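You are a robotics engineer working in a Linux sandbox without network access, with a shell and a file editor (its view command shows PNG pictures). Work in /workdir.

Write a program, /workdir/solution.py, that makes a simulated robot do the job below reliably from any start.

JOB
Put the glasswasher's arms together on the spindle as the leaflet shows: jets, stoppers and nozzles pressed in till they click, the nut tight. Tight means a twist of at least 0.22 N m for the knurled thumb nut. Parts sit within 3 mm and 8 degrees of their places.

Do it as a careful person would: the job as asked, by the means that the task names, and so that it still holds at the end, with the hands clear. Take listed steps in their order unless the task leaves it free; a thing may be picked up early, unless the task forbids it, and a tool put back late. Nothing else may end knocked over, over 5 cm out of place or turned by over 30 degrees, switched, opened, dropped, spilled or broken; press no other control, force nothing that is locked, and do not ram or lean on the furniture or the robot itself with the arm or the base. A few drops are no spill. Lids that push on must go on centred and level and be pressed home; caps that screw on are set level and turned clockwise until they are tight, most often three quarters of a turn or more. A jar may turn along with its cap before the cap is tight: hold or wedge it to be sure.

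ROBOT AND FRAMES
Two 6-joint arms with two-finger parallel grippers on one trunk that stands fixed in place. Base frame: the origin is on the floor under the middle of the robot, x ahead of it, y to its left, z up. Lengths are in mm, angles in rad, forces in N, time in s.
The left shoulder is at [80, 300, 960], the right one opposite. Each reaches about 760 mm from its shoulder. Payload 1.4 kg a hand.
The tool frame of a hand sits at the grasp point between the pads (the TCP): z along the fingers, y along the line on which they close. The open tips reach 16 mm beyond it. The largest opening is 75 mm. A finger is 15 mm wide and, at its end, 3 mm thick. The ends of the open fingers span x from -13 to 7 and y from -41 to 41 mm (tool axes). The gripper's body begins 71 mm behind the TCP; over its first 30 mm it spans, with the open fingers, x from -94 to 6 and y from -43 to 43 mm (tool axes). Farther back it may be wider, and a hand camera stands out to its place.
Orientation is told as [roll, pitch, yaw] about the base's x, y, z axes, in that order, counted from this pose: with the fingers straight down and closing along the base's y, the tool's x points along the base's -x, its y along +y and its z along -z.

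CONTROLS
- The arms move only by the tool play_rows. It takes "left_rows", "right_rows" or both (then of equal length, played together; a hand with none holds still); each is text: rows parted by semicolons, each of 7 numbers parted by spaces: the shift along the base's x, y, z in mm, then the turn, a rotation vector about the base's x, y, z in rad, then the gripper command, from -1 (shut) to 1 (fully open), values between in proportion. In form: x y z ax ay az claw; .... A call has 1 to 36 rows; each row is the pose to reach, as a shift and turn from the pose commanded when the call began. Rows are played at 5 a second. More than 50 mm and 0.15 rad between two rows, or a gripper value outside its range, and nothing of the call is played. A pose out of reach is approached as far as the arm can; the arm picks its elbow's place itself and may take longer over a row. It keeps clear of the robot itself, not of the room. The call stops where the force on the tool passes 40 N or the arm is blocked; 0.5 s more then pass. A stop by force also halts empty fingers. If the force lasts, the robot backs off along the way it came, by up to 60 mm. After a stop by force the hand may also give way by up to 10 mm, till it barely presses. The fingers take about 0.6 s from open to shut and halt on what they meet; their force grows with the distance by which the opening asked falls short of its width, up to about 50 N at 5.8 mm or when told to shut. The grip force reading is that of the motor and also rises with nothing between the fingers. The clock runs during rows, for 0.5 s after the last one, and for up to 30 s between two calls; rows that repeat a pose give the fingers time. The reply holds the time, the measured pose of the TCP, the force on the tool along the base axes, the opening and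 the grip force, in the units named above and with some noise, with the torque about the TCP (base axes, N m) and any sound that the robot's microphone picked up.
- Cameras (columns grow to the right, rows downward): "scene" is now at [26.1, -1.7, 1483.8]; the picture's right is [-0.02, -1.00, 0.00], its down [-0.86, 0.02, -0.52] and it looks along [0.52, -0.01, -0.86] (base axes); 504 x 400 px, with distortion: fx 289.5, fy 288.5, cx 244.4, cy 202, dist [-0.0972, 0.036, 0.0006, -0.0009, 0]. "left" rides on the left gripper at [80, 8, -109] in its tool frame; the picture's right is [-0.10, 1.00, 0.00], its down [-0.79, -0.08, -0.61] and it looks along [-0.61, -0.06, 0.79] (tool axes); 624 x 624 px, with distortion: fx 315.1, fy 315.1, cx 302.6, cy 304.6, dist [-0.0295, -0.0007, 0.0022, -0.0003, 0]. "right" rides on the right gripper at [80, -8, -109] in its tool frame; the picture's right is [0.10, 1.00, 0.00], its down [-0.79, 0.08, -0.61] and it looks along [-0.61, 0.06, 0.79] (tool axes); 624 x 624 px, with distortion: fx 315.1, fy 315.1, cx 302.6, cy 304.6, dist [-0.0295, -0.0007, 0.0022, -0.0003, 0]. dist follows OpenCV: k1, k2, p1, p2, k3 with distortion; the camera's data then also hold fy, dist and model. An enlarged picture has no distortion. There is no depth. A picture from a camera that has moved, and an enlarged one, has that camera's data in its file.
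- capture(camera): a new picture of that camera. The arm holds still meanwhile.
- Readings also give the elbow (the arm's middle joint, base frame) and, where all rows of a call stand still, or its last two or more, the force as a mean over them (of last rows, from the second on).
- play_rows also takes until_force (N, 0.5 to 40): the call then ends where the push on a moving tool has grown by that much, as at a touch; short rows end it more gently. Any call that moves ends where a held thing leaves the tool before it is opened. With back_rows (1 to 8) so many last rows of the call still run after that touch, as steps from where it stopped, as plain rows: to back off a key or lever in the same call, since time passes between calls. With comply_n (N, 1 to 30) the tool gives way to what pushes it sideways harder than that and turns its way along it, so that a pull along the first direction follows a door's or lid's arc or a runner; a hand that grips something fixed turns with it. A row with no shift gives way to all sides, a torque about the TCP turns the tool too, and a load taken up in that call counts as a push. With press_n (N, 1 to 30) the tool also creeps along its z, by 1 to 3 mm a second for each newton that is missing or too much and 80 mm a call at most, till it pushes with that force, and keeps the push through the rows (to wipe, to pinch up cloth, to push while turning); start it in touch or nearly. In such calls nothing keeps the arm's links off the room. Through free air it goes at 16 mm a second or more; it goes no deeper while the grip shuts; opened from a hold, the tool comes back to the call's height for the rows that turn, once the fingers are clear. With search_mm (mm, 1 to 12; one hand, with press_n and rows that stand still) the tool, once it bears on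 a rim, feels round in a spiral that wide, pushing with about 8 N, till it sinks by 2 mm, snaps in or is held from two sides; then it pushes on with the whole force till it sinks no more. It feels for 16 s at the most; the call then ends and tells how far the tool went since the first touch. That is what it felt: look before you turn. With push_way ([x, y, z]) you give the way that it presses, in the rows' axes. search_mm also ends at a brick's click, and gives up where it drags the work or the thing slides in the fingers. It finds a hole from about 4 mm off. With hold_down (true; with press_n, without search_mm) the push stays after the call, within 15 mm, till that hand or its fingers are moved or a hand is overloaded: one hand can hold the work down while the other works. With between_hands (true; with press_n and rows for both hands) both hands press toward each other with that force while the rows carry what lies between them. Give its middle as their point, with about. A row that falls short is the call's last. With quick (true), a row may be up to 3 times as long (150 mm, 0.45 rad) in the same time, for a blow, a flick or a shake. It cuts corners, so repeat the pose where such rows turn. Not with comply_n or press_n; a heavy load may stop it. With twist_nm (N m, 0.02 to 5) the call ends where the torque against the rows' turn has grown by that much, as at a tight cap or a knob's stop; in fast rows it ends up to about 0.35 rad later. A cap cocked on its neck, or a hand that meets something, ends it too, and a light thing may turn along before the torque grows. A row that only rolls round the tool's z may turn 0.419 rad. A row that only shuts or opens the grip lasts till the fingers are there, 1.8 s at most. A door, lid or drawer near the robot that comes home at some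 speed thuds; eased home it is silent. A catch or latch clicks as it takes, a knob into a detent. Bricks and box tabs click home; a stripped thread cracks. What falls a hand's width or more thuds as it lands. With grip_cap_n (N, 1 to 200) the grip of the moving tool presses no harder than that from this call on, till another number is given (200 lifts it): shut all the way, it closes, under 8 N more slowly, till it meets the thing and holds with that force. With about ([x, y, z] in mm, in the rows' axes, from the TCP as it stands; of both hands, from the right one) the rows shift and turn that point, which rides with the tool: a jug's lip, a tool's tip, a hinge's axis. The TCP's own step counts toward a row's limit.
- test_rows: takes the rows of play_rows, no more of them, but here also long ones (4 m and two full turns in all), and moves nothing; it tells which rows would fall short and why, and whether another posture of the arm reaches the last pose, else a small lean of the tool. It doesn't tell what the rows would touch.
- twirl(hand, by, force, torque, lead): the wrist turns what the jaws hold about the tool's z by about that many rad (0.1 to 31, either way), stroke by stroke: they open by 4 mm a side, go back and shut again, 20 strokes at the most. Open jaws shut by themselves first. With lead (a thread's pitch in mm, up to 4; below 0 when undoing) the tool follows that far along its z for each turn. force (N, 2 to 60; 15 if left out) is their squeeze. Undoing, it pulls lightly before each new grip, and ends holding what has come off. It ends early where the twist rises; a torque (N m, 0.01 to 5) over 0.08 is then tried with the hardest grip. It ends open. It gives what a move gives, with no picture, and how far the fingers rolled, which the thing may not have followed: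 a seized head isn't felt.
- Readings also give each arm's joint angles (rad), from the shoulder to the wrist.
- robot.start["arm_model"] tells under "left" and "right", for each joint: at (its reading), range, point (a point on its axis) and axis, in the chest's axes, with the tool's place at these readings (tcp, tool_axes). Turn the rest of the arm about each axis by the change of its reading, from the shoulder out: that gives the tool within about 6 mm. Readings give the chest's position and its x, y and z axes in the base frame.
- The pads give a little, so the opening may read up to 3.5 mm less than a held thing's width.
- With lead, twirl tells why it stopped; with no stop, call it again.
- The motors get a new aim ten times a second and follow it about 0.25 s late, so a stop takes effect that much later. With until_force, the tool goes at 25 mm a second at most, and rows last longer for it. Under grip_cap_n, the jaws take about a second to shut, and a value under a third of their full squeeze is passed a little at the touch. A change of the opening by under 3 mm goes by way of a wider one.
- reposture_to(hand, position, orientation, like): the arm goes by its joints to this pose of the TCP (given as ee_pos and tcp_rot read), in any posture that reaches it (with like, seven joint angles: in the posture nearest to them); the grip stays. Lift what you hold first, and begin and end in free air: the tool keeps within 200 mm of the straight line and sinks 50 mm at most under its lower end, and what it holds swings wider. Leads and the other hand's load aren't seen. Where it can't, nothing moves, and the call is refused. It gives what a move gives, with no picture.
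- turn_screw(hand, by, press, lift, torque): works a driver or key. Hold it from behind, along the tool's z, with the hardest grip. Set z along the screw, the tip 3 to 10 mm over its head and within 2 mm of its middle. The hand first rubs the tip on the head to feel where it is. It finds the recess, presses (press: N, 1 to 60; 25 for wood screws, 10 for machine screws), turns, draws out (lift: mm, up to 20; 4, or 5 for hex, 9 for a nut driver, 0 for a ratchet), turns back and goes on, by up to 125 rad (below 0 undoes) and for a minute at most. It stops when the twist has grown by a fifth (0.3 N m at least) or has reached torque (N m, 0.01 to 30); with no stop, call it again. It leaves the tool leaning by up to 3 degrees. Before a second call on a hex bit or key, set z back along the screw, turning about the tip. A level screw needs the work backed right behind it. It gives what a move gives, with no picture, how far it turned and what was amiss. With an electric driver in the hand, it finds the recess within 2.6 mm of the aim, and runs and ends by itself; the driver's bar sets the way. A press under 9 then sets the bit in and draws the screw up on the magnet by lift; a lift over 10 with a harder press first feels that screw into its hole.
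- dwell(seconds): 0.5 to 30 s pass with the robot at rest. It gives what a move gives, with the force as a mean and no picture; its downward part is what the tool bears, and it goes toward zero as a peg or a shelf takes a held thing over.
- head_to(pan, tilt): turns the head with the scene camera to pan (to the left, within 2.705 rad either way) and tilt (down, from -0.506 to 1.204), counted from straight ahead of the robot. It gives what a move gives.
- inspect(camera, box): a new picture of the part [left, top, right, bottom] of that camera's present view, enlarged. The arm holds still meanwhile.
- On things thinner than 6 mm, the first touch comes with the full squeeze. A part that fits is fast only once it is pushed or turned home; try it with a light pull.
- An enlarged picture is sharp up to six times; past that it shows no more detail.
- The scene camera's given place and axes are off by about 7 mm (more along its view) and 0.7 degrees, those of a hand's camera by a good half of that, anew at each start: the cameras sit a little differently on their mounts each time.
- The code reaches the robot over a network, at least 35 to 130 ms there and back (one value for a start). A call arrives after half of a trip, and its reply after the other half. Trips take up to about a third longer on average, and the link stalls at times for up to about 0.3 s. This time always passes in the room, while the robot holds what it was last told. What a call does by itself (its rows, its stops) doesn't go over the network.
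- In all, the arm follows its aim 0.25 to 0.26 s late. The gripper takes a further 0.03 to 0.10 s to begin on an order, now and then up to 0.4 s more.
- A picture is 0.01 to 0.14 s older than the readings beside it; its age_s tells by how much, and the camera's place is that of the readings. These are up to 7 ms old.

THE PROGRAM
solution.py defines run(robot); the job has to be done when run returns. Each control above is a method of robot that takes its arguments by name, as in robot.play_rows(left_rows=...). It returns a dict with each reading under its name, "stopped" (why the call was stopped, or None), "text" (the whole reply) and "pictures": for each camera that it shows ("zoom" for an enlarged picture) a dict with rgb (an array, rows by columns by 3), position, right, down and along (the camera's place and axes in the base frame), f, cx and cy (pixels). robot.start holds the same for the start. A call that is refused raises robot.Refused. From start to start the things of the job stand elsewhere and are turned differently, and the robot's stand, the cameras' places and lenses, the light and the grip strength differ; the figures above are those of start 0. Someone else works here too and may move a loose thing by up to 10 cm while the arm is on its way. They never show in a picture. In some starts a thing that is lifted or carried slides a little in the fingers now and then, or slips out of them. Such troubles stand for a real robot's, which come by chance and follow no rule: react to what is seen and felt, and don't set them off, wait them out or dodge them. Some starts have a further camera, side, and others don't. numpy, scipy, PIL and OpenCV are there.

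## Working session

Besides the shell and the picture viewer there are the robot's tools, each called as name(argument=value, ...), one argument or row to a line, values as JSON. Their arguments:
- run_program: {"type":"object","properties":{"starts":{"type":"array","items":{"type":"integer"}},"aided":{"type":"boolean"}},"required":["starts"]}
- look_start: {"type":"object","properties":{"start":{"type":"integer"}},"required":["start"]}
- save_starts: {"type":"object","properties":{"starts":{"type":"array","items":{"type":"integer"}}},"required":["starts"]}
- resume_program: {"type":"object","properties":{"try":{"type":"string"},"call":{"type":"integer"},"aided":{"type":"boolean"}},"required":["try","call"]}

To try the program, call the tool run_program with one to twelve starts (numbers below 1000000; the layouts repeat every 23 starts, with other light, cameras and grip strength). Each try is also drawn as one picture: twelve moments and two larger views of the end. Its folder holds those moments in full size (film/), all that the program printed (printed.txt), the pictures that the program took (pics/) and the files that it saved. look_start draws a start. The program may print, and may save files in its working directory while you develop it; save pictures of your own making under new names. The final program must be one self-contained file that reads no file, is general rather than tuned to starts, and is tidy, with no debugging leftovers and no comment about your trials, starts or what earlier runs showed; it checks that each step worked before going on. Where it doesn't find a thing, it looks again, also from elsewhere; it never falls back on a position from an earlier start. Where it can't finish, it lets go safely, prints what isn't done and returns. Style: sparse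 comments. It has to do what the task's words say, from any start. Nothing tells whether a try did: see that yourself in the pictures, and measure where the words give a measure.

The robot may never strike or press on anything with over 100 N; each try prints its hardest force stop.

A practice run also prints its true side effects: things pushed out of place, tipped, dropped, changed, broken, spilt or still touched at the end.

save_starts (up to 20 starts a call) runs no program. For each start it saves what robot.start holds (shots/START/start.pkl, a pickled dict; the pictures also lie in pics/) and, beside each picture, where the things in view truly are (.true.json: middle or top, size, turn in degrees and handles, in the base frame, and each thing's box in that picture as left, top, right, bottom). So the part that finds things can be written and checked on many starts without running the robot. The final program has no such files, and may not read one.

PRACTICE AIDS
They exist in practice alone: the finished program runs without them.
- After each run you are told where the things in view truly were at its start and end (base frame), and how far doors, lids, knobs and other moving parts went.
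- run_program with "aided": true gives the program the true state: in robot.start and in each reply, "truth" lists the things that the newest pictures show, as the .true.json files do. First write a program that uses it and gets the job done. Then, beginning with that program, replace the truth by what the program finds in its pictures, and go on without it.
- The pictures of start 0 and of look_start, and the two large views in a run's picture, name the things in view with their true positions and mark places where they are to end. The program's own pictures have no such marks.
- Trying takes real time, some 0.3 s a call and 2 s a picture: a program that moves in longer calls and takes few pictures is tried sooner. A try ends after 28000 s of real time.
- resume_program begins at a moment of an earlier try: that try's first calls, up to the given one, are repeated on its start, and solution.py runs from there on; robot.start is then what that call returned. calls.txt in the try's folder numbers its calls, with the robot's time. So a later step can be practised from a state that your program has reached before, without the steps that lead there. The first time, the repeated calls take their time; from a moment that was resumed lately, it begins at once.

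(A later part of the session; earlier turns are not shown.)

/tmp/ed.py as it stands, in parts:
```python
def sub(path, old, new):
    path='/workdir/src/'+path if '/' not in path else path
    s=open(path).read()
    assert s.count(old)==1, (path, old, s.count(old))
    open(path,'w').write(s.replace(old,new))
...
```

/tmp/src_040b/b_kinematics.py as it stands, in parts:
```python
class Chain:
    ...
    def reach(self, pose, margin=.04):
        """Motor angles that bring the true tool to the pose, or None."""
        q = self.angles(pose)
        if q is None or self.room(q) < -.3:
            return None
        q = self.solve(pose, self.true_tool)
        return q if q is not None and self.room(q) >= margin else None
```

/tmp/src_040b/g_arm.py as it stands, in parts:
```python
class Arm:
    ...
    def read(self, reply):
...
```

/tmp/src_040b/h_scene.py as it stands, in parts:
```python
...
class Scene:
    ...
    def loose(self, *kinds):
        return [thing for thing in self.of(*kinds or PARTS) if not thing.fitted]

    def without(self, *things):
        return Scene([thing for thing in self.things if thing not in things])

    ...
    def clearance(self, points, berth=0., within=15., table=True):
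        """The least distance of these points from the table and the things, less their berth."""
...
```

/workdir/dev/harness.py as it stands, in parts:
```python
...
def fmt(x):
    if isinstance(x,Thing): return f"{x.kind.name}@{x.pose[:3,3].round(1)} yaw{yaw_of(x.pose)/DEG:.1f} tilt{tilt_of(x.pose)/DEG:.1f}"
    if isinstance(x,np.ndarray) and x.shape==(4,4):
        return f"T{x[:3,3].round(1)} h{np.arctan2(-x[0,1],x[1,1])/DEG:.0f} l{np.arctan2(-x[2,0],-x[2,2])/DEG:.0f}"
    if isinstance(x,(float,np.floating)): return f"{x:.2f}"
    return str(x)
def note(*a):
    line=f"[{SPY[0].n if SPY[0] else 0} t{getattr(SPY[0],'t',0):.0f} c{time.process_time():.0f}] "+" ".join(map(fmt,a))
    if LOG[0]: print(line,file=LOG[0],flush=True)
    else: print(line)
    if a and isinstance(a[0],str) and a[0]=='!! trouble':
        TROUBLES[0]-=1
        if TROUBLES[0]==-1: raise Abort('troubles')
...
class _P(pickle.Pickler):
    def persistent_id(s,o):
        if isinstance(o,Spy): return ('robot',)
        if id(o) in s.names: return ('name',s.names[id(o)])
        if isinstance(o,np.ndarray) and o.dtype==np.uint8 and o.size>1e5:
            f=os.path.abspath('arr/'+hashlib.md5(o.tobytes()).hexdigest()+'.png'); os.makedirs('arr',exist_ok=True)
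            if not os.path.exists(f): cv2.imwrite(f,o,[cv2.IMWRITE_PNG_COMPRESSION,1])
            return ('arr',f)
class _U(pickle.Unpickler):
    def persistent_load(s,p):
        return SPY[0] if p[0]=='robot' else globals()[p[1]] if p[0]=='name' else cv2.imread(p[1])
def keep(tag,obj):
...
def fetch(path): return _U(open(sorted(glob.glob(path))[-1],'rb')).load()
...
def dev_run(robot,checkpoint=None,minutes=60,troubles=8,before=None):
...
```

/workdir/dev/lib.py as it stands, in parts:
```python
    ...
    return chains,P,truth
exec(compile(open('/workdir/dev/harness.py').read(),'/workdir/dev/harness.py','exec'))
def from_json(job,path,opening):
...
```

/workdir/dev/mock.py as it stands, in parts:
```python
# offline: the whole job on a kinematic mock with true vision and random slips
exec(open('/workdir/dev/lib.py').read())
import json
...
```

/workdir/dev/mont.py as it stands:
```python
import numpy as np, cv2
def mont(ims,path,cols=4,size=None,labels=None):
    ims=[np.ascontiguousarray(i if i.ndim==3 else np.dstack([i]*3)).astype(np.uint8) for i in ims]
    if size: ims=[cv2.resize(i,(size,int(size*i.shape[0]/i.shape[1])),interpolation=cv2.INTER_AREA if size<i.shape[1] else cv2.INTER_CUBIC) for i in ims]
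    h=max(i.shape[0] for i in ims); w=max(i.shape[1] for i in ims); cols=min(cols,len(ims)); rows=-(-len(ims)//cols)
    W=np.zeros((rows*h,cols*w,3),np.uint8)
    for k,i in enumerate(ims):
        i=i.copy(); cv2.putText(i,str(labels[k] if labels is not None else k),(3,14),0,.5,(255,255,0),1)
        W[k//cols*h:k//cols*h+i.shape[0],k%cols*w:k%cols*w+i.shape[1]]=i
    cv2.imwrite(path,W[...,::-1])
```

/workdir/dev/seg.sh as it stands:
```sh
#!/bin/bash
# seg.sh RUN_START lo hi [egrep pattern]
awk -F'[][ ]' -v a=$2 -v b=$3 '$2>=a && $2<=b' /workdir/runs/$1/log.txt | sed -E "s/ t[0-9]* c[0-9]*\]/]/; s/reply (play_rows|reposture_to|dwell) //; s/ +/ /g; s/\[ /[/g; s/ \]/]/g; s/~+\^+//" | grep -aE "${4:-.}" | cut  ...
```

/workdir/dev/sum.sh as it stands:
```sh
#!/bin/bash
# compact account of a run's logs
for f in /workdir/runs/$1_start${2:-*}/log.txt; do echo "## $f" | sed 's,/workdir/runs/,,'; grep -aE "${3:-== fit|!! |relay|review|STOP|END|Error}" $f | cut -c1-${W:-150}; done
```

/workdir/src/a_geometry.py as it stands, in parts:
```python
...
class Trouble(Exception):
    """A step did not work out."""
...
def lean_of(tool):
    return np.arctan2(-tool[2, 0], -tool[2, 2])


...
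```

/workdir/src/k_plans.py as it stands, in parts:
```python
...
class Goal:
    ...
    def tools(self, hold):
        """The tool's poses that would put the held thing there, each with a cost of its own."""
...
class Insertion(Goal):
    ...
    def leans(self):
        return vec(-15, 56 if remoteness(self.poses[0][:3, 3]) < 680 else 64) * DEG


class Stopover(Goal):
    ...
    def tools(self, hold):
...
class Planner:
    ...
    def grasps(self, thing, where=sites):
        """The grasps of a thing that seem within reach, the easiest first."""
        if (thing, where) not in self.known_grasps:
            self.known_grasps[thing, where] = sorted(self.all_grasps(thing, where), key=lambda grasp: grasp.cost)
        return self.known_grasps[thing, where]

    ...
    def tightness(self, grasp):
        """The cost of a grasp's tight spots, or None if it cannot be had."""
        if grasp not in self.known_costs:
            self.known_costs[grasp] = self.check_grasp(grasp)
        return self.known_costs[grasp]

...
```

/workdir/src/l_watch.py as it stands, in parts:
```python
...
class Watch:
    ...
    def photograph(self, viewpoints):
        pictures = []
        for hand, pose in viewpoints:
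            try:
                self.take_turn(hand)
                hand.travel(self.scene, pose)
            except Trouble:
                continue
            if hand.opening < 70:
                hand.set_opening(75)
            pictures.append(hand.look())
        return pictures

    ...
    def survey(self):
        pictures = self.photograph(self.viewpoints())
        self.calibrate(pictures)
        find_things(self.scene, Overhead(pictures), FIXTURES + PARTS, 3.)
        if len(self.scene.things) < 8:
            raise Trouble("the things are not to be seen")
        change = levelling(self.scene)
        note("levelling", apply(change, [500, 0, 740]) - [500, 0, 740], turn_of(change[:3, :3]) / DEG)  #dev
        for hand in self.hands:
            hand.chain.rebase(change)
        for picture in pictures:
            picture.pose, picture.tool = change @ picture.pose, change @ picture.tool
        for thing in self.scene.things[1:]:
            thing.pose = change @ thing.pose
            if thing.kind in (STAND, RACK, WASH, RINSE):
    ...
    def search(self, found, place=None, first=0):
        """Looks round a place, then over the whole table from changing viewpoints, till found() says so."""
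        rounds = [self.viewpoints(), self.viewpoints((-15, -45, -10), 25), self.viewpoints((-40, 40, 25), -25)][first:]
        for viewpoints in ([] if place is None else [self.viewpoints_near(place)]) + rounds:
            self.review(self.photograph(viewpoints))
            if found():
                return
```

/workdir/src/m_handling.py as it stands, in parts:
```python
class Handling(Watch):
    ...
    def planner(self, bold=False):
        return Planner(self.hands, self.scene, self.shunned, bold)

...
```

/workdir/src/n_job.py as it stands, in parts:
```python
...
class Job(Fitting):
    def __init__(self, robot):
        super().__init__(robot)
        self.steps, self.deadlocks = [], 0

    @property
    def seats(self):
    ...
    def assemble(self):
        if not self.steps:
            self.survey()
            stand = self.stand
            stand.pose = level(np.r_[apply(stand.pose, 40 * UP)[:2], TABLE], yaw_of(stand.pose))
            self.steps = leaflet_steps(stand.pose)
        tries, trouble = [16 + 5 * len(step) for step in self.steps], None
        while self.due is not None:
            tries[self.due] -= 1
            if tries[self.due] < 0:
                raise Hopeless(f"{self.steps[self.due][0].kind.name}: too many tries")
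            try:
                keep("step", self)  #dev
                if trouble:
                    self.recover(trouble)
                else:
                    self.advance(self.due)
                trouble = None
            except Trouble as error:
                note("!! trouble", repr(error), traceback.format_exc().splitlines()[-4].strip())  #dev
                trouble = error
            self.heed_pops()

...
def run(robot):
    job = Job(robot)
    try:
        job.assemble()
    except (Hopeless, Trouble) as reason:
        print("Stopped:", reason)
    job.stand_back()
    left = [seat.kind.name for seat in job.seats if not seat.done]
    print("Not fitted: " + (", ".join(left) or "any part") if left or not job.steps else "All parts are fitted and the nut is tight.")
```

run_program(
  starts=[3,26,49,9,32,55],
  aided=true,
)

```text
start 3: the program ran to its end; ended at 455 s after 184 calls; force stops 0; side effects: none; picture: runs/041_start3/film.png
truly, at the start (base frame, mm): plastic wash arm middle [555.0, 251.0, 753.0], turned 1.0 degrees; spacer sleeve middle [414.0, 367.0, 755.0], turned -168.0 degrees; steel rinse arm middle [587.0, 337.0, 751.0], turned 6.0 degrees; bearing bush middle [494.0, 176.0, 746.0], turned 94.0 degrees; bearing bush middle [608.0, 417.0, 746.0], turned -32.0 degrees; knurled thumb nut middle [427.0, 133.0, 749.0], turned 167.0 degrees; yellow wash jet middle [375.0, -77.0, 751.0], turned 88.0 degrees; blue wash jet middle [587.0, -84.0, 756.0], turned 103.0 degrees; blue wash jet middle [405.0, -11.0, 751.0], turned -65.0 degrees; blue wash jet middle [669.0, -376.0, 751.0], turned 100.0 degrees; blue wash jet middle [578.0, -450.0, 751.0], turned 176.0 degrees; yellow wash jet middle [421.0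, -307.0, 751.0], turned -162.0 degrees; end stopper middle [464.0, -234.0, 749.0], turned -154.0 degrees; end stopper middle [509.0, -475.0, 749.0], turned -137.0 degrees; red rinse nozzle middle [439.0, -437.0, 751.0], turned -74.0 degrees; red rinse nozzle middle [486.0, -42.0, 751.0], turned 30.0 degrees
truly, at the end (base frame, mm): plastic wash arm middle [555.0, 251.0, 753.0], turned 1.0 degrees; spacer sleeve middle [414.0, 367.0, 755.0], turned -168.0 degrees; steel rinse arm middle [596.0, 0.0, 836.0], turned 0.0 degrees; bearing bush middle [494.0, 176.0, 746.0], turned 94.0 degrees; bearing bush middle [608.0, 417.0, 746.0], turned -32.0 degrees; knurled thumb nut middle [427.0, 133.0, 749.0], turned 167.0 degrees; yellow wash jet middle [375.0, -77.0, 751.0], turned 88.0 degrees; blue wash jet middle [438.0, -125.0, 751.0], turned 103.0 degrees; blue wash jet middle [405.0, -11.0, 751.0], turned -65.0 degrees; blue wash jet middle [578.0, -450.0, 751.0], turned 176.0 degrees; yellow wash jet middle [421.0, -307.0, 751.0], turned -162.0 degrees; end stopper middle [464.0, -234.0, 749.0], turned -154.0 degrees; end stopper middle [509.0, -475.0, 749.0], turned -137.0 degrees; red rinse nozzle middle [711.0, 1.0, 851.0], turned -28.0 degrees; red rinse nozzle middle [486.0, -42.0, 751.0], turned 30.0 degrees; red rinse nozzle middle [522.0, 359.0, 747.0], turned 0.0 degrees

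start 26: the program ran to its end; ended at 386 s after 173 calls; force stops 0; side effects: none; picture: runs/041_start26/film.png
truly, at the start (base frame, mm): plastic wash arm middle [555.0, 251.0, 753.0], turned 1.0 degrees; spacer sleeve middle [414.0, 367.0, 755.0], turned -168.0 degrees; steel rinse arm middle [587.0, 337.0, 751.0], turned 6.0 degrees; bearing bush middle [494.0, 176.0, 746.0], turned 94.0 degrees; knurled thumb nut middle [427.0, 133.0, 749.0], turned 167.0 degrees; yellow wash jet middle [375.0, -77.0, 751.0], turned 88.0 degrees; blue wash jet middle [587.0, -84.0, 756.0], turned 103.0 degrees; blue wash jet middle [405.0, -11.0, 751.0], turned -65.0 degrees; blue wash jet middle [669.0, -376.0, 751.0], turned 100.0 degrees; blue wash jet middle [578.0, -450.0, 751.0], turned 176.0 degrees; yellow wash jet middle [421.0, -307.0, 751.0], turned -162.0 degrees; end stopper middle [464.0, -234.0, 749.0], turned -154.0 degrees; end stopper middle [509.0, -475.0, 749.0], turned -137.0 degrees; red rinse nozzle middle [439.0, -437.0, 751.0], turned -74.0 degrees; red rinse nozzle middle [486.0, -42.0, 751.0], turned 30.0 degrees; red rinse nozzle middle [703.0, -356.0, 751.0], turned 36.0 degrees
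truly, at the end (base frame, mm): plastic wash arm middle [555.0, 251.0, 753.0], turned 1.0 degrees; spacer sleeve middle [414.0, 367.0, 755.0], turned -168.0 degrees; steel rinse arm middle [596.0, 0.0, 836.0], turned 0.0 degrees; bearing bush middle [494.0, 176.0, 746.0], turned 94.0 degrees; bearing bush middle [608.0, 417.0, 746.0], turned -32.0 degrees; knurled thumb nut middle [427.0, 133.0, 749.0], turned 167.0 degrees; yellow wash jet middle [375.0, -77.0, 751.0], turned 88.0 degrees; blue wash jet middle [438.0, -125.0, 751.0], turned 103.0 degrees; blue wash jet middle [405.0, -11.0, 751.0], turned -65.0 degrees; blue wash jet middle [578.0, -450.0, 751.0], turned 176.0 degrees; yellow wash jet middle [421.0, -307.0, 751.0], turned -162.0 degrees; end stopper middle [464.0, -234.0, 749.0], turned -154.0 degrees; end stopper middle [509.0, -475.0, 749.0], turned -137.0 degrees; red rinse nozzle middle [439.0, -437.0, 751.0], turned -74.0 degrees; red rinse nozzle middle [486.0, -42.0, 751.0], turned 30.0 degrees; red rinse nozzle middle [711.0, -1.0, 852.0], turned 155.0 degrees

start 49: the program ran to its end; ended at 517 s after 205 calls; force stops 0; side effects: none; picture: runs/041_start49/film.png
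truly, at the start (base frame, mm): plastic wash arm middle [555.0, 251.0, 753.0], turned 1.0 degrees; spacer sleeve middle [414.0, 367.0, 755.0], turned -168.0 degrees; steel rinse arm middle [587.0, 337.0, 751.0], turned 6.0 degrees; bearing bush middle [494.0, 176.0, 746.0], turned 94.0 degrees; bearing bush middle [608.0, 417.0, 746.0], turned -32.0 degrees; knurled thumb nut middle [427.0, 133.0, 749.0], turned 167.0 degrees; yellow wash jet middle [375.0, -77.0, 751.0], turned 88.0 degrees; blue wash jet middle [587.0, -84.0, 756.0], turned 103.0 degrees; blue wash jet middle [405.0, -11.0, 751.0], turned -65.0 degrees; blue wash jet middle [669.0, -376.0, 751.0], turned 100.0 degrees; blue wash jet middle [578.0, -450.0, 751.0], turned 176.0 degrees; yellow wash jet middle [421.0, -307.0, 751.0], turned -162.0 degrees; end stopper middle [464.0, -234.0, 749.0], turned -154.0 degrees; end stopper middle [509.0, -475.0, 749.0], turned -137.0 degrees; red rinse nozzle middle [439.0, -437.0, 751.0], turned -74.0 degrees; red rinse nozzle middle [486.0, -42.0, 751.0], turned 30.0 degrees
truly, at the end (base frame, mm): plastic wash arm middle [555.0, 251.0, 753.0], turned 1.0 degrees; spacer sleeve middle [414.0, 367.0, 755.0], turned -168.0 degrees; steel rinse arm middle [596.0, 0.0, 836.0], turned 0.0 degrees; bearing bush middle [494.0, 176.0, 746.0], turned 94.0 degrees; bearing bush middle [608.0, 417.0, 746.0], turned -32.0 degrees; knurled thumb nut middle [427.0, 133.0, 749.0], turned 167.0 degrees; yellow wash jet middle [375.0, -77.0, 751.0], turned 88.0 degrees; blue wash jet middle [441.0, -125.0, 751.0], turned 103.0 degrees; blue wash jet middle [405.0, -11.0, 751.0], turned -65.0 degrees; blue wash jet middle [578.0, -450.0, 751.0], turned 176.0 degrees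; yellow wash jet middle [421.0, -307.0, 751.0], turned -162.0 degrees; end stopper middle [464.0, -234.0, 749.0], turned -154.0 degrees; end stopper middle [509.0, -475.0, 749.0], turned -137.0 degrees; red rinse nozzle middle [423.0, -71.0, 747.0], turned -130.0 degrees; red rinse nozzle middle [710.0, 1.0, 852.0], turned -47.0 degrees; jet holder middle [554.0, -289.0, 750.0], turned -94.0 degrees

start 9: the program ran to its end; ended at 433 s after 175 calls; force stops 0; side effects: none; picture: runs/041_start9/film.png
truly, at the start (base frame, mm): plastic wash arm middle [562.0, 79.0, 753.0], turned 5.0 degrees; spacer sleeve middle [479.0, 161.0, 755.0], turned -154.0 degrees; steel rinse arm middle [493.0, 263.0, 751.0], turned 159.0 degrees; bearing bush middle [371.0, -15.0, 746.0], turned 73.0 degrees; bearing bush middle [468.0, -61.0, 746.0], turned -110.0 degrees; knurled thumb nut middle [378.0, -107.0, 749.0], turned -71.0 degrees; yellow wash jet middle [547.0, -267.0, 756.0], turned -9.0 degrees; blue wash jet middle [650.0, -157.0, 756.0], turned -41.0 degrees; blue wash jet middle [451.0, -195.0, 751.0], turned 76.0 degrees; blue wash jet middle [494.0, -619.0, 751.0], turned 28.0 degrees; blue wash jet middle [644.0, -518.0, 751.0], turned -146.0 degrees; yellow wash jet middle [418.0, -559.0, 751.0], turned -43.0 degrees; end stopper middle [378.0, -393.0, 749.0], turned -133.0 degrees; end stopper middle [387.0, -466.0, 749.0], turned 101.0 degrees; red rinse nozzle middle [392.0, -522.0, 751.0], turned 17.0 degrees; red rinse nozzle middle [542.0, -227.0, 756.0], turned 21.0 degrees
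truly, at the end (base frame, mm): plastic wash arm middle [545.0, -149.0, 785.0], turned 90.0 degrees; spacer sleeve middle [479.0, 161.0, 755.0], turned -154.0 degrees; steel rinse arm middle [493.0, 263.0, 751.0], turned 159.0 degrees; bearing bush middle [371.0, -15.0, 746.0], turned 73.0 degrees; bearing bush middle [468.0, -61.0, 746.0], turned -110.0 degrees; knurled thumb nut middle [378.0, -107.0, 749.0], turned -71.0 degrees; yellow wash jet middle [439.0, -267.0, 751.0], turned -101.0 degrees; blue wash jet middle [364.0, 49.0, 751.0], turned -127.0 degrees; blue wash jet middle [451.0, -195.0, 751.0], turned 76.0 degrees; blue wash jet middle [494.0, -619.0, 751.0], turned 28.0 degrees; blue wash jet middle [644.0, -518.0, 751.0], turned -146.0 degrees; yellow wash jet middle [418.0, -559.0, 751.0], turned -43.0 degrees; end stopper middle [378.0, -393.0, 749.0], turned -133.0 degrees; end stopper middle [387.0, -466.0, 749.0], turned 101.0 degrees; red rinse nozzle middle [392.0, -522.0, 751.0], turned 17.0 degrees; red rinse nozzle middle [362.0, -193.0, 751.0], turned 22.0 degrees

start 32: the program ran to its end; ended at 606 s after 232 calls; force stops 0; side effects: none; picture: runs/041_start32/film.png
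truly, at the start (base frame, mm): plastic wash arm middle [562.0, 79.0, 753.0], turned 5.0 degrees; spacer sleeve middle [479.0, 161.0, 755.0], turned -154.0 degrees; steel rinse arm middle [493.0, 263.0, 751.0], turned 159.0 degrees; bearing bush middle [371.0, -15.0, 746.0], turned 73.0 degrees; bearing bush middle [468.0, -60.0, 746.0], turned -110.0 degrees; knurled thumb nut middle [378.0, -107.0, 749.0], turned -71.0 degrees; yellow wash jet middle [547.0, -267.0, 756.0], turned -9.0 degrees; blue wash jet middle [451.0, -195.0, 751.0], turned 76.0 degrees; blue wash jet middle [494.0, -619.0, 751.0], turned 28.0 degrees; blue wash jet middle [644.0, -518.0, 751.0], turned -146.0 degrees; yellow wash jet middle [418.0, -559.0, 751.0], turned -43.0 degrees; end stopper middle [378.0, -393.0, 749.0], turned -133.0 degrees; end stopper middle [387.0, -466.0, 749.0], turned 101.0 degrees; red rinse nozzle middle [392.0, -522.0, 751.0], turned 17.0 degrees; red rinse nozzle middle [542.0, -227.0, 756.0], turned 21.0 degrees; red rinse nozzle middle [371.0, -278.0, 751.0], turned 87.0 degrees
truly, at the end (base frame, mm): plastic wash arm middle [545.0, -150.0, 785.0], turned 90.0 degrees; spacer sleeve middle [479.0, 161.0, 755.0], turned -154.0 degrees; steel rinse arm middle [493.0, 263.0, 751.0], turned 159.0 degrees; bearing bush middle [371.0, -15.0, 746.0], turned 73.0 degrees; bearing bush middle [468.0, -60.0, 746.0], turned -110.0 degrees; knurled thumb nut middle [378.0, -107.0, 749.0], turned -71.0 degrees; yellow wash jet middle [407.0, -58.0, 751.0], turned -72.0 degrees; blue wash jet middle [361.0, 179.0, 748.0], turned -105.0 degrees; blue wash jet middle [451.0, -195.0, 751.0], turned 76.0 degrees; blue wash jet middle [494.0, -619.0, 751.0],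 turned 28.0 degrees; blue wash jet middle [644.0, -518.0, 751.0], turned -146.0 degrees; yellow wash jet middle [418.0, -559.0, 751.0], turned -43.0 degrees; end stopper middle [378.0, -393.0, 749.0], turned -133.0 degrees; end stopper middle [387.0, -466.0, 749.0], turned 101.0 degrees; red rinse nozzle middle [392.0, -522.0, 751.0], turned 17.0 degrees; red rinse nozzle middle [360.0, -194.0, 751.0], turned 21.0 degrees

start 55: the program ran to its end; ended at 460 s after 180 calls; force stops 0; side effects: none; picture: runs/041_start55/film.png
truly, at the start (base frame, mm): plastic wash arm middle [562.0, 79.0, 753.0], turned 5.0 degrees; spacer sleeve middle [479.0, 161.0, 755.0], turned -154.0 degrees; steel rinse arm middle [493.0, 263.0, 751.0], turned 159.0 degrees; bearing bush middle [371.0, -15.0, 746.0], turned 73.0 degrees; bearing bush middle [468.0, -61.0, 746.0], turned -110.0 degrees; knurled thumb nut middle [378.0, -107.0, 749.0], turned -71.0 degrees; yellow wash jet middle [547.0, -267.0, 756.0], turned -9.0 degrees; blue wash jet middle [650.0, -157.0, 756.0], turned -41.0 degrees; blue wash jet middle [451.0, -195.0, 751.0], turned 76.0 degrees; blue wash jet middle [494.0, -619.0, 751.0], turned 28.0 degrees; blue wash jet middle [644.0, -518.0, 751.0], turned -146.0 degrees; yellow wash jet middle [418.0, -559.0, 751.0], turned -43.0 degrees; end stopper middle [378.0, -393.0, 749.0], turned -133.0 degrees; end stopper middle [387.0, -466.0, 749.0], turned 101.0 degrees; red rinse nozzle middle [392.0, -522.0, 751.0], turned 17.0 degrees; red rinse nozzle middle [542.0, -227.0, 756.0], turned 21.0 degrees
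truly, at the end (base frame, mm): plastic wash arm middle [545.0, -149.0, 785.0], turned 90.0 degrees; spacer sleeve middle [479.0, 161.0, 755.0], turned -154.0 degrees; steel rinse arm middle [493.0, 263.0, 751.0], turned 159.0 degrees; bearing bush middle [371.0, -15.0, 746.0], turned 73.0 degrees; bearing bush middle [468.0, -61.0, 746.0], turned -110.0 degrees; knurled thumb nut middle [378.0, -107.0, 749.0], turned -71.0 degrees; yellow wash jet middle [407.0, -60.0, 751.0], turned -71.0 degrees; blue wash jet middle [364.0, -57.0, 751.0], turned 149.0 degrees; blue wash jet middle [451.0, -195.0, 751.0], turned 76.0 degrees; blue wash jet middle [494.0, -619.0, 751.0], turned 28.0 degrees; blue wash jet middle [644.0, -518.0, 751.0], turned -146.0 degrees; yellow wash jet middle [418.0, -559.0, 751.0], turned -43.0 degrees; end stopper middle [378.0, -393.0, 749.0], turned -133.0 degrees; end stopper middle [387.0, -466.0, 749.0], turned 101.0 degrees; red rinse nozzle middle [392.0, -522.0, 751.0], turned 17.0 degrees; red rinse nozzle middle [437.0, -269.0, 751.0], turned 7.0 degrees
```

```bash
cd /workdir; W=170 dev/sum.sh 041 '*' "== fit|!! |relay|rake|STOP|END|Error|entered|protrusion|press on" | sed -E 's/ [~^]+$//'
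```

```text
## 041_start26/log.txt
[56 t98 c79] relay blue jet@[580.7 -79.9 745. ] yaw0.0 tilt0.0 T[ 435. -120.  740.] h-0 l-180 0.75
[79 t171 c84] == fit rinse arm [588.41   4.27 823.5 ] 2.28
[101 t218 c90]   entered rinse arm left T[551.    5.1 883.5] h0 l37 0 0 nudge [-1.81  1.31 -7.7 ]
[107 t229 c121] relay nozzle@[508.5 -95.5 740.1] yaw-0.0 tilt0.0 T[510.  349.5 747. ] h90 l90 9.45
[128 t298 c126] == fit nozzle [704.41   4.82 840.5 ] 6.33
[150 t341 c129]   entered nozzle left T[697.3  14.4 862.2] h-52 l67 0 0 None [ 2.68 -0.61 -2.29]
[159 t356 c130] protrusion nozzle 0.83 0.87 [-0.36 -0.24  1.9 ] clicked False
[159 t356 c130] press on left T[692.8  11.7 874. ] h-30 l62
[172 t378 c132] protrusion nozzle 0.63 0.91 [0.03 0.06 0.83] clicked True
[173 t386 c132] END left 0 [] wall 14.89 MB 229
## 041_start3/log.txt
[56 t102 c84] relay blue jet@[581.1 -79.9 745. ] yaw0.0 tilt0.0 T[ 435. -120.  740.] h-0 l-180 0.76
[78 t175 c88] == fit rinse arm [588.65   4.27 823.5 ] 2.22
[103 t229 c96]   entered rinse arm left T[549.5   6.1 878.8] h1 l38 0 0 push [ -1.51   1.37 -13.02]
[109 t240 c128] relay nozzle@[509.  -95.4 740. ] yaw-0.0 tilt0.1 T[510.  349.5 747. ] h90 l90 9.32
[130 t312 c166] relay nozzle@[ 434.5 -434.   740.1] yaw0.0 tilt0.0 T[412.  -53.3 747. ] h-40 l90 9.08
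[150 t382 c171] == fit nozzle [704.65   4.78 840.5 ] 5.87
[172 t428 c174]   entered nozzle right T[689.7   1.5 862.6] h15 l65 0 0 None [-1.5   0.29 -4.72]
[183 t448 c175] protrusion nozzle 0.77 0.86 [-0.05  0.15  0.19] clicked True
[184 t455 c176] END left 0 [] wall 17.82 MB 229
## 041_start32/log.txt
[56 t98 c76] relay blue jet@[ 647.1 -161.5  745.1] yaw0.0 tilt0.0 None None
[56 t98 c82] relay blue jet@[ 647.1 -161.5  745.1] yaw0.0 tilt0.0 None None
[56 t98 c102] rake right blue jet@[ 647.1 -161.5  745.1] yaw0.0 tilt0.0 T[ 656.5 -155.5  774.9] h-15 l12 T[ 634.5 -193.6  760.8] h-15 l12
[68 t156 c103]   rake from [-1.83  0.08 -4.46] [ 5.05 -0.11 -2.02]
[69 t160 c103]   raked [2.76 4.26 9.81] [ 4.99  0.07 -0.46]
[71 t164 c103] !! trouble Missing(<<run_path>.Thing object at 0x7f6d9132a550>)
[71 t164 c103] !! recover Missing blue jet@[ 647.1 -161.5  745.1] yaw0.0 tilt0.0
[92 t203 c117] relay yellow jet@[ 543.9 -271.3  745.2] yaw0.0 tilt0.0 T[405. -60. 740.] h-0 l-180 0.87
[115 t260 c125] relay nozzle@[ 539.3 -230.8  744.6] yaw0.0 tilt0.1 T[ 360. -195.  740.] h-0 l-180 0.33
[134 t300 c130] relay blue jet@[ 638.4 -179.1  739.8] yaw-0.0 tilt0.0 None None
[134 t300 c147] relay blue jet@[ 638.4 -179.1  739.8] yaw-0.0 tilt0.0 T[420. 210. 740.] h-0 l-180 7.13
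[142 t339 c162] !! trouble Trouble('it is not amid the pads')
[142 t339 c162] !! recover Trouble it is not amid the pads
[144 t355 c164] relay blue jet@[ 636.5 -189.2  753. ] yaw-128.0 tilt93.1 None None
[144 t355 c169] relay blue jet@[ 636.5 -189.2  753. ] yaw-128.0 tilt93.1 None None
[144 t355 c191] rake right blue jet@[ 636.5 -189.2  753. ] yaw-128.0 tilt93.1 T[ 653.7 -184.   762.1] h-30 l12 T[ 613.1 -194.8  762.1] h-30 l12
[150 t402 c192]   rake from [-1.    0.07 -1.07] [0.6  0.01 0.1 ]
[151 t406 c193]   raked [ 0.16 -0.11 -1.88] [ 4.18 -0.17 -1.96]
[153 t410 c193] !! trouble Missing(<<run_path>.Thing object at 0x7f6d90f2ab30>)
[153 t410 c193] !! recover Missing blue jet@[ 636.5 -189.2  753. ] yaw-128.0 tilt93.1
[174 t449 c205] relay blue jet@[ 628.5 -171.7  752.3] yaw177.0 tilt89.2 None None
[174 t449 c214] relay blue jet@[ 628.5 -171.7  752.3] yaw177.0 tilt89.2 T[368.1 173.2 748. ] h140 l90 7.22
[199 t518 c222] == fit wash arm [ 542.4  -154.05  771.5 ] 3.31
[225 t586 c240]   entered wash arm right T[ 543.7 -199.3  886.1] h90 l41 0 0 push [ 0.97 -2.54 -7.36]
[232 t606 c243] END left 0 [] wall 20.53 MB 229
## 041_start49/log.txt
[56 t99 c80] relay blue jet@[579.5 -78.2 745.3] yaw-0.0 tilt0.0 T[ 435. -120.  740.] h-0 l-180 0.79
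[76 t167 c86] == fit rinse arm [587.17   5.92 823.5 ] 2.13
[97 t213 c91]   entered rinse arm left T[547.9   5.9 883.3] h1 l38 0 0 push [-1.23  0.74 -7.74]
[113 t240 c131] relay nozzle@[507.8 -93.5 740.2] yaw0.0 tilt0.0 T[510.  349.5 747. ] h90 l90 8.87
[132 t308 c170] relay nozzle@[ 433.4 -432.1  740. ] yaw0.0 tilt0.0 T[412.  -53.3 747. ] h-40 l90 9.14
[154 t381 c218] relay nozzle@[478.5 -36.6 740.1] yaw-0.0 tilt0.0 T[383.   53.3 747. ] h140 l90 9.97
[172 t447 c225] == fit nozzle [703.17   6.52 840.5 ] 6.07
[193 t491 c229]   entered nozzle right T[688.3   4.  860.8] h15 l66 0 0 None [-1.07  0.19 -4.04]
[204 t510 c230] protrusion nozzle 0.79 0.84 [-0.04  0.09  0.49] clicked True
[205 t517 c230] END left 0 [] wall 20.20 MB 229
## 041_start55/log.txt
[56 t100 c87] relay blue jet@[ 645.4 -159.5  745.1] yaw0.0 tilt0.0 None None
[56 t100 c94] relay blue jet@[ 645.4 -159.5  745.1] yaw0.0 tilt0.0 None None
[56 t100 c115] rake right blue jet@[ 645.4 -159.5  745.1] yaw0.0 tilt0.0 T[ 654.9 -153.5  774.9] h-15 l12 T[ 632.9 -191.6  760.8] h-15 l12
[66 t155 c115]   rake from [-0.98 -0.11 -0.46] [-6.15  0.04  1.63]
[67 t159 c116]   raked [2.08 4.6  8.8 ] [ 6.02 -0.14 -0.84]
[69 t163 c116] !! trouble Missing(<<run_path>.Thing object at 0x7f6f08306990>)
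[69 t163 c116] !! recover Missing blue jet@[ 645.4 -159.5  745.1] yaw0.0 tilt0.0
[90 t202 c133] relay yellow jet@[ 542.3 -268.9  745.2] yaw0.0 tilt0.0 T[405. -60. 740.] h-0 l-180 0.66
[115 t270 c142] relay nozzle@[ 537.4 -228.5  744.8] yaw-0.0 tilt0.0 T[ 435. -270.  740.] h-0 l-180 0.16
[134 t308 c165] relay blue jet@[ 670.1 -205.4  748. ] yaw-70.0 tilt90.0 T[360. -60. 740.] h-0 l-180 6.90
[155 t382 c185] == fit wash arm [ 540.55 -151.93  771.5 ] 3.40
[173 t439 c201]   entered wash arm right T[ 538.6 -195.3  885.1] h90 l38 0 0 nudge [-1.75 -0.85 -4.75]
[180 t460 c203] END left 0 [] wall 17.22 MB 241
## 041_start9/log.txt
[56 t99 c77] relay blue jet@[ 644.9 -161.6  745.1] yaw-0.0 tilt0.0 None None
[56 t99 c85] relay blue jet@[ 644.9 -161.6  745.1] yaw-0.0 tilt0.0 None None
[56 t99 c104] rake right blue jet@[ 644.9 -161.6  745.1] yaw-0.0 tilt0.0 T[ 654.3 -155.6  774.9] h-15 l12 T[ 632.3 -193.7  760.8] h-15 l12
[67 t154 c105]   rake from [ 0.08  0.29 -1.83] [ 2.29  0.   -1.1 ]
[68 t159 c105]   raked [0.75 4.02 7.2 ] [ 6.17 -0.03 -0.72]
[70 t162 c105] !! trouble Missing(<<run_path>.Thing object at 0x7f11ea54e550>)
[70 t162 c105] !! recover Missing blue jet@[ 644.9 -161.6  745.1] yaw-0.0 tilt0.0
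[91 t202 c124] relay yellow jet@[ 541.7 -271.   745.1] yaw0.0 tilt0.0 T[ 435. -270.  740.] h-0 l-180 0.67
[114 t265 c133] relay nozzle@[ 537.  -230.6  744.7] yaw0.0 tilt0.1 T[ 360. -195.  740.] h-0 l-180 0.33
[132 t303 c146] relay blue jet@[ 660.4 -200.1  748.3] yaw-162.9 tilt89.9 T[360.  45. 740.] h-0 l-180 4.92
[151 t358 c158] == fit wash arm [ 540.11 -154.    771.5 ] 3.26
[168 t411 c172]   entered wash arm right T[ 541.3 -197.   885. ] h90 l37 0 0 nudge [ 0.19  0.13 -4.93]
[175 t432 c175] END left 0 [] wall 16.90 MB 232
```

```bash
cd /workdir; for s in 3 49 26; do W=190 dev/seg.sh 041_start$s 107 175 "relay|grip|carry|measure|hold|== fit" | head -32; echo; done
```

```text
[109] measure rinse arm@[588.6 4.3 823.5] yaw0.3 tilt0.0 0.77 [1.24 -0.04 1.26] [0.02 0.04 0.48] True
[109] relay nozzle@[509. -95.4 740.] yaw-0.0 tilt0.1 T[510. 349.5 747.] h90 l90 9.32
[109] grip left nozzle@[509. -95.4 740.] yaw-0.0 tilt0.1 T[504. -90.4 763.8] h-45 l45 open 28.00 lift [0. 0. 40.] False
[112] measure nozzle@[509. -95.4 740.] yaw-0.0 tilt0.1 0.92 [-0.52 1.4 -1.05] [0.04 0.06 0.] True
[114] measure nozzle@[508.5 -94. 738.9] yaw-0.0 tilt0.1 0.91 [0.13 0.36 -0.02] [0.03 0.01 0.] True
[119] measure nozzle@[508.6 -93.6 738.9] yaw0.0 tilt0.1 0.88 [1.15 -0.58 0.87] [0.04 0.01 0.] True
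[122] hold nozzle 0.77 [1.07 0.06 0.99] [0.99 -0.19 0.07]
[122] carry T[510.7 370. 758.8] h91 l-31 drop 0.00
[125] hold nozzle 0.80 [1.74 -0.49 0.79] [-2.81 -0.63 1.1]
[130] measure nozzle@[510. 349.5 747.] yaw90.0 tilt90.0 0.91 [3.27 3.31 0.82] [-2.11 0.09 -0.17] True
[130] relay nozzle@[434.5 -434. 740.1] yaw0.0 tilt0.0 T[412. -53.3 747.] h-40 l90 9.08
[130] grip right nozzle@[434.5 -434. 740.1] yaw0.0 tilt0.0 T[427.7 -432.2 764.] h-15 l45 open 28.00 lift [0. 0. 40.] False
[136] measure nozzle@[434.5 -434. 740.1] yaw0.0 tilt0.0 0.96 [0.07 0.78 -0.09] [-0.02 -0.02 0.] True
[140] measure nozzle@[434.6 -433.2 740.] yaw0.0 tilt0.0 0.80 [0.44 0.03 -0.57] [0.01 0.05 0.] True
[143] hold nozzle 0.88 [0.18 0.54 -0.03] [1.48 2.49 0.04]
[143] carry T[427.2 -66.7 758.7] h-39 l-28 drop 0.00
[145] hold nozzle 0.91 [0.31 -0.01 0.21] [0.74 0.79 -0.16]
[150] measure nozzle@[412. -53.3 747.] yaw-40.0 tilt90.0 0.93 [0.64 -2.72 0.23] [-0.04 0.06 0.34] True
[150] == fit nozzle [704.65 4.78 840.5] 5.87
[150] grip right nozzle@[412.6 -56. 747.2] yaw-147.4 tilt90.0 T[427.8 -68.6 759.4] h-40 l-28 open 28.00 lift [0. 0. 40.] False
[153] measure nozzle@[412.6 -56. 747.2] yaw-147.4 tilt90.0 0.93 [0.63 -0.99 0.23] [0.3 0.46 -0.02] True
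[158] measure nozzle@[413.2 -57. 747.5] yaw153.1 tilt90.6 0.92 [-0.76 0.48 -0.09] [-0.08 0.11 -0.02] True
[161] hold nozzle 0.89 [0.66 0.23 0.48] [1.45 1.81 -0.95]
[161] carry T[694.6 -1.7 859.9] h30 l65 drop 0.00
[163] hold nozzle 0.80 [0.21 -0.12 -0.75] [0.01 -0.09 0.]
[166] hold nozzle 0.82 [0.03 0.12 -0.21] [0.15 -0.05 -0.01]
[174] {'stopped': 'stopped in row 10 (right hand): the arm was blocked; the commanded pose is now the measured one', 'stopped in row 10 (right hand)': 'the arm was blocked; the commanded pos

[109] measure rinse arm@[587.2 5.9 823.5] yaw0.3 tilt0.0 0.72 [2.46 0.93 1.76] [0.02 0.02 0.57] True
[113] measure rinse arm@[587.2 5.9 823.5] yaw0.3 tilt0.0 0.54 [2.41 -0.54 0.56] [-0.02 -0.02 0.55] True
[113] relay nozzle@[507.8 -93.5 740.2] yaw0.0 tilt0.0 T[510. 349.5 747.] h90 l90 8.87
[113] grip left nozzle@[507.8 -93.5 740.2] yaw0.0 tilt0.0 T[502.8 -88.5 764.] h-45 l45 open 28.00 lift [0. 0. 40.] False
[116] measure nozzle@[507.8 -93.5 740.2] yaw0.0 tilt0.0 0.93 [0.29 0.3 -0.13] [-0.02 0.05 -0.] True
[121] measure nozzle@[508.1 -93.2 740.1] yaw-0.0 tilt0.1 0.88 [0.73 -0.51 -0.14] [0. 0.07 -0.] True
[124] hold nozzle 0.81 [-0.45 -0.57 0.13] [1.01 1.45 -0.02]
[124] carry T[509.3 370.8 758.4] h90 l-28 drop 0.00
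[127] hold nozzle 0.83 [-0.64 1.46 -1.12] [0.53 0.18 -0.49]
[132] measure nozzle@[510. 349.5 747.] yaw90.0 tilt90.0 0.89 [0.46 2.7 0.54] [-2.01 -0.38 -0.01] True
[132] relay nozzle@[433.4 -432.1 740.] yaw0.0 tilt0.0 T[412. -53.3 747.] h-40 l90 9.14
[132] grip right nozzle@[433.4 -432.1 740.] yaw0.0 tilt0.0 T[426.6 -430.3 763.8] h-15 l45 open 28.00 lift [0. 0. 40.] False
[138] measure nozzle@[433.4 -432.1 740.] yaw0.0 tilt0.0 0.94 [-0.54 0.62 -0.63] [-0.05 -0.02 -0.] True
[144] measure nozzle@[432.9 -431.5 739.3] yaw0.0 tilt0.1 0.75 [0.49 -0.18 -0.74] [0.01 0.06 0.] True
[147] hold nozzle 0.88 [0.18 0.15 0.12] [1. 2.5 -0.01]
[147] carry T[429.6 -68.2 759.2] h-40 l-28 drop 0.00
[149] hold nozzle 0.90 [-0.47 0.26 -0.06] [0.21 0.37 0.23]
[154] measure nozzle@[412. -53.3 747.] yaw-40.0 tilt90.0 0.93 [-2.11 -5.51 0.38] [0.74 1.25 -0.04] True
[154] relay nozzle@[478.5 -36.6 740.1] yaw-0.0 tilt0.0 T[383. 53.3 747.] h140 l90 9.97
[154] grip right nozzle@[478.5 -36.6 740.1] yaw-0.0 tilt0.0 T[475. -42.7 763.9] h60 l45 open 28.00 lift [0. 0. 40.] False
[157] measure nozzle@[478.5 -36.6 740.1] yaw-0.0 tilt0.0 0.94 [-0.58 -0.42 -0.72] [0.01 -0.03 0.] True
[161] measure nozzle@[477.9 -37. 739.3] yaw-0.0 tilt0.1 0.80 [0.66 -0.23 -0.47] [0.06 0.1 0.] True
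[164] hold nozzle 0.86 [0.82 -0.02 0.48] [-1.43 1.25 -0.05]
[164] carry T[366.8 65.8 758.4] h140 l-28 drop 0.00
[166] hold nozzle 0.85 [0.87 0.59 -0.64] [-0.54 -0.97 0.27]
[172] measure nozzle@[383. 53.3 747.] yaw140.0 tilt90.0 0.93 [-1.98 -0.03 0.38] [-0.64 -0.97 -1.48] True
[172] == fit nozzle [703.17 6.52 840.5] 6.07
[172] grip right nozzle@[381.1 53.2 747.4] yaw-34.1 tilt91.2 T[366.3 66.3 759.2] h139 l-28 open 28.00 lift [0. 0. 40.] False
[175] measure nozzle@[381.1 53.2 747.4] yaw-34.1 tilt91.2 0.93 [-0.92 -0.03 0.25] [-0.57 -1.2 0.15] True

[107] measure rinse arm@[588.4 4.3 823.5] yaw0.3 tilt0.0 0.71 [1.56 0.45 1.28] [-0.02 -0.01 0.17] True
[107] relay nozzle@[508.5 -95.5 740.1] yaw-0.0 tilt0.0 T[510. 349.5 747.] h90 l90 9.45
[107] grip left nozzle@[508.5 -95.5 740.1] yaw-0.0 tilt0.0 T[503.5 -90.5 763.9] h-45 l45 open 28.00 lift [0. 0. 40.] False
[110] measure nozzle@[508.5 -95.5 740.1] yaw-0.0 tilt0.0 0.91 [-1. 1.6 -1.25] [0.04 0.01 0.] True
[113] measure nozzle@[507.5 -93.9 738.8] yaw0.0 tilt0.1 0.93 [1.15 -0.04 1.47] [0.08 0.06 -0.] True
[117] measure nozzle@[508.7 -93.9 740.3] yaw-0.0 tilt0.2 0.88 [-0.51 -0.16 -1.03] [-0.01 0.04 -0.] True
[120] hold nozzle 0.81 [1.05 0.35 1.21] [0.58 -0.26 -0.24]
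[120] carry T[510.9 372.1 758.] h91 l-25 drop 0.00
[123] hold nozzle 0.83 [0.96 -0.3 0.07] [0.31 -0.07 0.67]
[128] measure nozzle@[510. 349.5 747.] yaw90.0 tilt90.0 0.95 [4.85 5.46 0.35] [0.08 -0.11 0.28] True
[128] == fit nozzle [704.41 4.82 840.5] 6.33
[128] grip left nozzle@[514.8 355. 747.4] yaw33.9 tilt89.9 T[514.8 374.7 759.6] h90 l-28 open 28.00 lift [0. 0. 40.] False
[131] measure nozzle@[514.8 355. 747.4] yaw33.9 tilt89.9 0.91 [-0.02 0.25 0.47] [-1.91 -0.01 -0.04] True
[136] measure nozzle@[514.8 355.2 747.8] yaw-86.0 tilt91.8 0.93 [-0.09 -0.27 0.23] [-0.83 0.14 -0.01] True
[139] hold nozzle 0.87 [-0.1 0.34 0.02] [-0.87 -0.01 -0.24]
[139] carry T[694. 10.7 859.4] h-30 l66 drop 0.00
[141] hold nozzle 0.80 [0.44 0.27 0.5] [0.18 -0.09 -0.]
[144] hold nozzle 0.81 [0.27 0.02 0.03] [-0.02 0.27 0.01]
[153] {'stopped': 'stopped in row 10 (left hand): the arm was blocked (hand on something outside); the commanded pose is now the measured one', 'stopped in row 10 (left hand)': 'the arm was 
[164] measure nozzle@[702.4 6.2 840.5] yaw0.0 tilt0.0 0.95 [0.03 -0.45 1.71] [1.07 0.5 0.] True
[167] {'stopped': 'stopped in row 10 (left hand): the arm was blocked (hand on something outside); the commanded pose is now the measured one', 'heard': 'snap', 'stopped in row 10 (left hand
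```

```bash
cd /workdir; ls runs/041_start49/keep runs/041_start3/keep; cat > /tmp/t3.py <<'EOF'
exec(open('/workdir/dev/lib.py').read())
for path in ('runs/041_start49/keep/0154_step.pkl','runs/041_start3/keep/0130_step.pkl'):
  job=fetch(path)
  seat=[s for s in job.seats if not s.done][0]
  P=job.planner()
  for th in job.scene.loose(NOZZLE):
    if th.upright: continue
    print(fmt(th))
    for g in P.grasps(th):
        if lean_of(g.tool)>-25*DEG or g.site[2]<16 or g.width>15: continue
        leans=[lean_of(t)/DEG for c,t in seat.goal.tools(g.hold)][:1]
        put=P.put(g.hand,th,g.hold,g.width,seat.goal)
        print('  ',g.hand.side,fmt(g.tool),round(g.site[2],1),'tight',P.tightness(g),'lean',np.round(leans,1),put and put[0],g.hand.chain.reach(g.tool,-1),round(g.hand.clearance(job.scene.without(th),g.tool,20),1))
EOF
python3 /tmp/t3.py
```

```text
runs/041_start3/keep:
0056_step.pkl
0056_survey.pkl
0078_step.pkl
0108_step.pkl
0109_step.pkl
0130_step.pkl
0150_step.pkl
0182_step.pkl
0183_end.pkl

runs/041_start49/keep:
0056_step.pkl
0056_survey.pkl
0076_step.pkl
0108_step.pkl
0113_step.pkl
0132_step.pkl
0154_step.pkl
0172_step.pkl
0203_step.pkl
0204_end.pkl
nozzle@[510.5 352.2 747.5] yaw-79.4 tilt92.0
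   left T[510.5 369.9 759.2] h90 l-28 16.9 tight 0.22774335682054248 lean [64.] None [-0.4   1.23  0.93  1.15  1.06  1.11] 1.6
   left T[510.5 368.3 759.2] h-90 l-28 16.9 tight None lean [-120.] None [ 0.09  1.03  1.36  0.79  2.   -1.48] -6.6
   left T[510.5 369.1 759. ] h-90 l-33 16.9 tight None lean [-125.] None [ 0.11  1.06  1.33  0.81  2.09 -1.45] -14.5
   left T[510.5 369.1 759. ] h90 l-33 16.9 tight 0.3833630951669875 lean [59.] None [-0.42  1.3   0.84  1.23  0.99  1.07] 1.4
   left T[510.5 371.9 759.1] h90 l-28 18.9 tight 0.2980499147970932 lean [64.] None [-0.41  1.24  0.92  1.16  1.07  1.1 ] 1.5
   left T[510.5 370.3 759.1] h-90 l-28 18.9 tight None lean [-120.] None [ 0.09  1.02  1.36  0.79  2.   -1.49] -6.7
   left T[510.5 371.1 758.9] h-90 l-33 18.9 tight None lean [-125.] None [ 0.11  1.06  1.34  0.8   2.09 -1.45] -14.6
   left T[510.5 371.1 758.9] h90 l-33 18.9 tight 1.4536696531435382 lean [59.] None [-0.43  1.31  0.82  1.24  0.99  1.06] 1.3
nozzle@[409.8 -58.8 747.4] yaw149.6 tilt91.4
   right T[423.4 -70.2 759.2] h-40 l-28 16.9 tight None lean [63.4] None [0.32 1.18 1.04 1.17 1.13 0.94] 0.2
   right T[422.8 -69.6 759. ] h-40 l-33 16.9 tight None lean [58.4] None [0.3  1.26 0.94 1.26 1.06 0.89] -0.4
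   right T[424.9 -71.4 759.1] h-40 l-28 18.9 tight None lean [63.4] 3.5618926025232582 [0.32 1.19 1.03 1.18 1.13 0.93] 0.7
   right T[422.1 -69.1 759.2] h140 l-28 16.9 tight None lean [-119.4] None [ 0.82  0.86  1.68  0.55  2.03 -1.65] 0.2
   right T[422.8 -69.6 759. ] h140 l-33 16.9 tight None lean [-124.4] None [ 0.85  0.89  1.67  0.54  2.11 -1.62] -2.5
   right T[424.3 -70.9 758.9] h-40 l-33 18.9 tight None lean [58.4] None [0.3  1.27 0.92 1.27 1.06 0.89] -0.9
   right T[423.7 -70.4 759.1] h140 l-28 18.9 tight None lean [-119.4] None [ 0.82  0.86  1.68  0.55  2.03 -1.65] 0.2
   right T[424.3 -70.9 758.9] h140 l-33 18.9 tight None lean [-124.4] None [ 0.84  0.89  1.67  0.53  2.11 -1.63] -3.5
nozzle@[ 697.5 -349.2  761.4] yaw-0.0 tilt180.0
nozzle@[513.3 352.8 747.8] yaw-92.5 tilt92.1
   left T[513.3 370.5 759.4] h90 l-28 16.9 tight 0.0 lean [64.1] None [-0.4   1.25  0.9   1.17  1.06  1.11] 1.8
   left T[513.3 368.9 759.4] h-90 l-28 16.9 tight None lean [-120.1] None [ 0.09  1.05  1.32  0.81  2.   -1.49] -6.4
   left T[513.3 369.7 759.2] h-90 l-33 16.9 tight None lean [-125.1] None [ 0.11  1.08  1.29  0.82  2.09 -1.46] -14.3
   left T[513.3 372.5 759.3] h90 l-28 18.9 tight 0.04117109157486998 lean [64.1] None [-0.4   1.26  0.88  1.18  1.06  1.11] 1.8
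   left T[513.3 370.9 759.3] h-90 l-28 18.9 tight None lean [-120.1] None [ 0.08  1.05  1.32  0.8   2.   -1.49] -6.5
   left T[513.3 371.7 759.2] h-90 l-33 18.9 tight None lean [-125.1] None [ 0.1   1.08  1.3   0.81  2.09 -1.46] -14.4
   left T[513.3 369.7 759.2] h90 l-33 16.9 tight 0.12325076226891274 lean [59.1] None [-0.42  1.32  0.8   1.25  0.99  1.07] 1.7
   left T[513.3 371.7 759.2] h90 l-33 18.9 tight 0.19679082992131502 lean [59.1] None [-0.42  1.33  0.78  1.26  0.99  1.07] 1.6
```

```bash
cd /workdir; cat > /tmp/e4.py <<'EOF'
exec(open('/workdir/dev/ed.py').read())
sub('k_plans.py','< 680 else 64) * DEG','< 680 else 66) * DEG')
sub('l_watch.py','''        if len(self.scene.things) < 8:
            raise Trouble("the things are not to be seen")
''','''        if len(self.scene.things) < 8 and not self.search(lambda: len(self.scene.things) >= 8, first=1):
            raise Trouble("the things are not to be seen")
''')
sub('l_watch.py','''            if found():
                return
''','''            if found():
                return True
        return False
''')
sub('n_job.py','''        self.steps, self.deadlocks = [], 0
''','''        self.steps, self.deadlocks = [], 0
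        self.setbacks = (Trouble, robot.Refused, np.linalg.LinAlgError)
''')
sub('n_job.py','''            except Trouble as error:
                note("!! trouble"''','''            except self.setbacks as error:
                note("!! trouble"''')
sub('n_job.py','''                return
            except Trouble:
                if not self.active.held:''','''                return
            except self.setbacks:
                if not self.active.held:''')
sub('n_job.py','''    except (Hopeless, Trouble) as reason:''','''    except (Hopeless, *job.setbacks) as reason:''')
EOF
python3 /tmp/e4.py
python3 - <<'EOF'
s=open('/workdir/dev/harness.py').read()
if "('refused',)" not in s:
    s=s.replace("        if isinstance(o,Spy): return ('robot',)\n","        if isinstance(o,Spy): return ('robot',)\n        if SPY[0] and o is SPY[0].Refused: return ('refused',)\n")
    s=s.replace("        return SPY[0] if p[0]=='robot' else","        if p[0]=='refused': return SPY[0].Refused if SPY[0] else Abort\n        return SPY[0] if p[0]=='robot' else")
    open('/workdir/dev/harness.py','w').write(s)
EOF
cat > dev/build_log.sh <<'EOF'
#!/bin/bash
# self-contained file with the logging harness inlined; $1 = minutes
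cd /workdir
{ cat src/*.py; echo "import glob,pickle,sys,os,time"; echo "np.set_printoptions(precision=2,suppress=True,linewidth=200)"
  sed -n '/^def flip/,/^def gam/p' dev/lib.py; cat dev/harness.py; echo "def run(robot): dev_run(robot,minutes=${1:-130},troubles=30)"; } > solution.py
EOF
chmod +x dev/build_log.sh; dev/build_log.sh 135; tail -22 solution.py; python3 -c "
import runpy; g=runpy.run_path('solution.py'); print('ok')"; df -h /workdir | tail -1; du -sh runs
```

```text
    for h in w.hands:
        d=h.__dict__
        if 'q' in d: d['motors']=d.pop('q'); d['play']=d.pop('way'); d['heard']=''
        d.setdefault('bend',0.); d.setdefault('weight',0.); d.setdefault('spot',np.zeros(3))
    return w

def dev_run(robot,checkpoint=None,minutes=60,troubles=8,before=None):
    LIMIT[0]=time.time()+60*minutes; TROUBLES[0]=troubles; t0=time.time()
    job=begin(robot,checkpoint)
    if not checkpoint: job=Job(job)
    try:
        if before: job=before(job)
        try: job.assemble()
        except (Hopeless,Trouble) as e: note('STOP',repr(e))
        keep('end',job); job.stand_back()
    except Abort as e: note('STOP abort',e)
    except Exception: note('STOP crash',traceback.format_exc())
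    import resource
    pickle.dump(LAGS,open('lags.pkl','wb'))
    left=[seat.kind.name for step in job.steps for seat in step if not seat.done] if isinstance(job,Job) else '?'
    note('END left',len(left),left[:1],'wall',(time.time()-t0)/60,'MB',resource.getrusage(0).ru_maxrss//1024)
def run(robot): dev_run(robot,minutes=135,troubles=30)
ok
/dev/vda        252G  6.8G   75G   9% /
5.2G	runs
```

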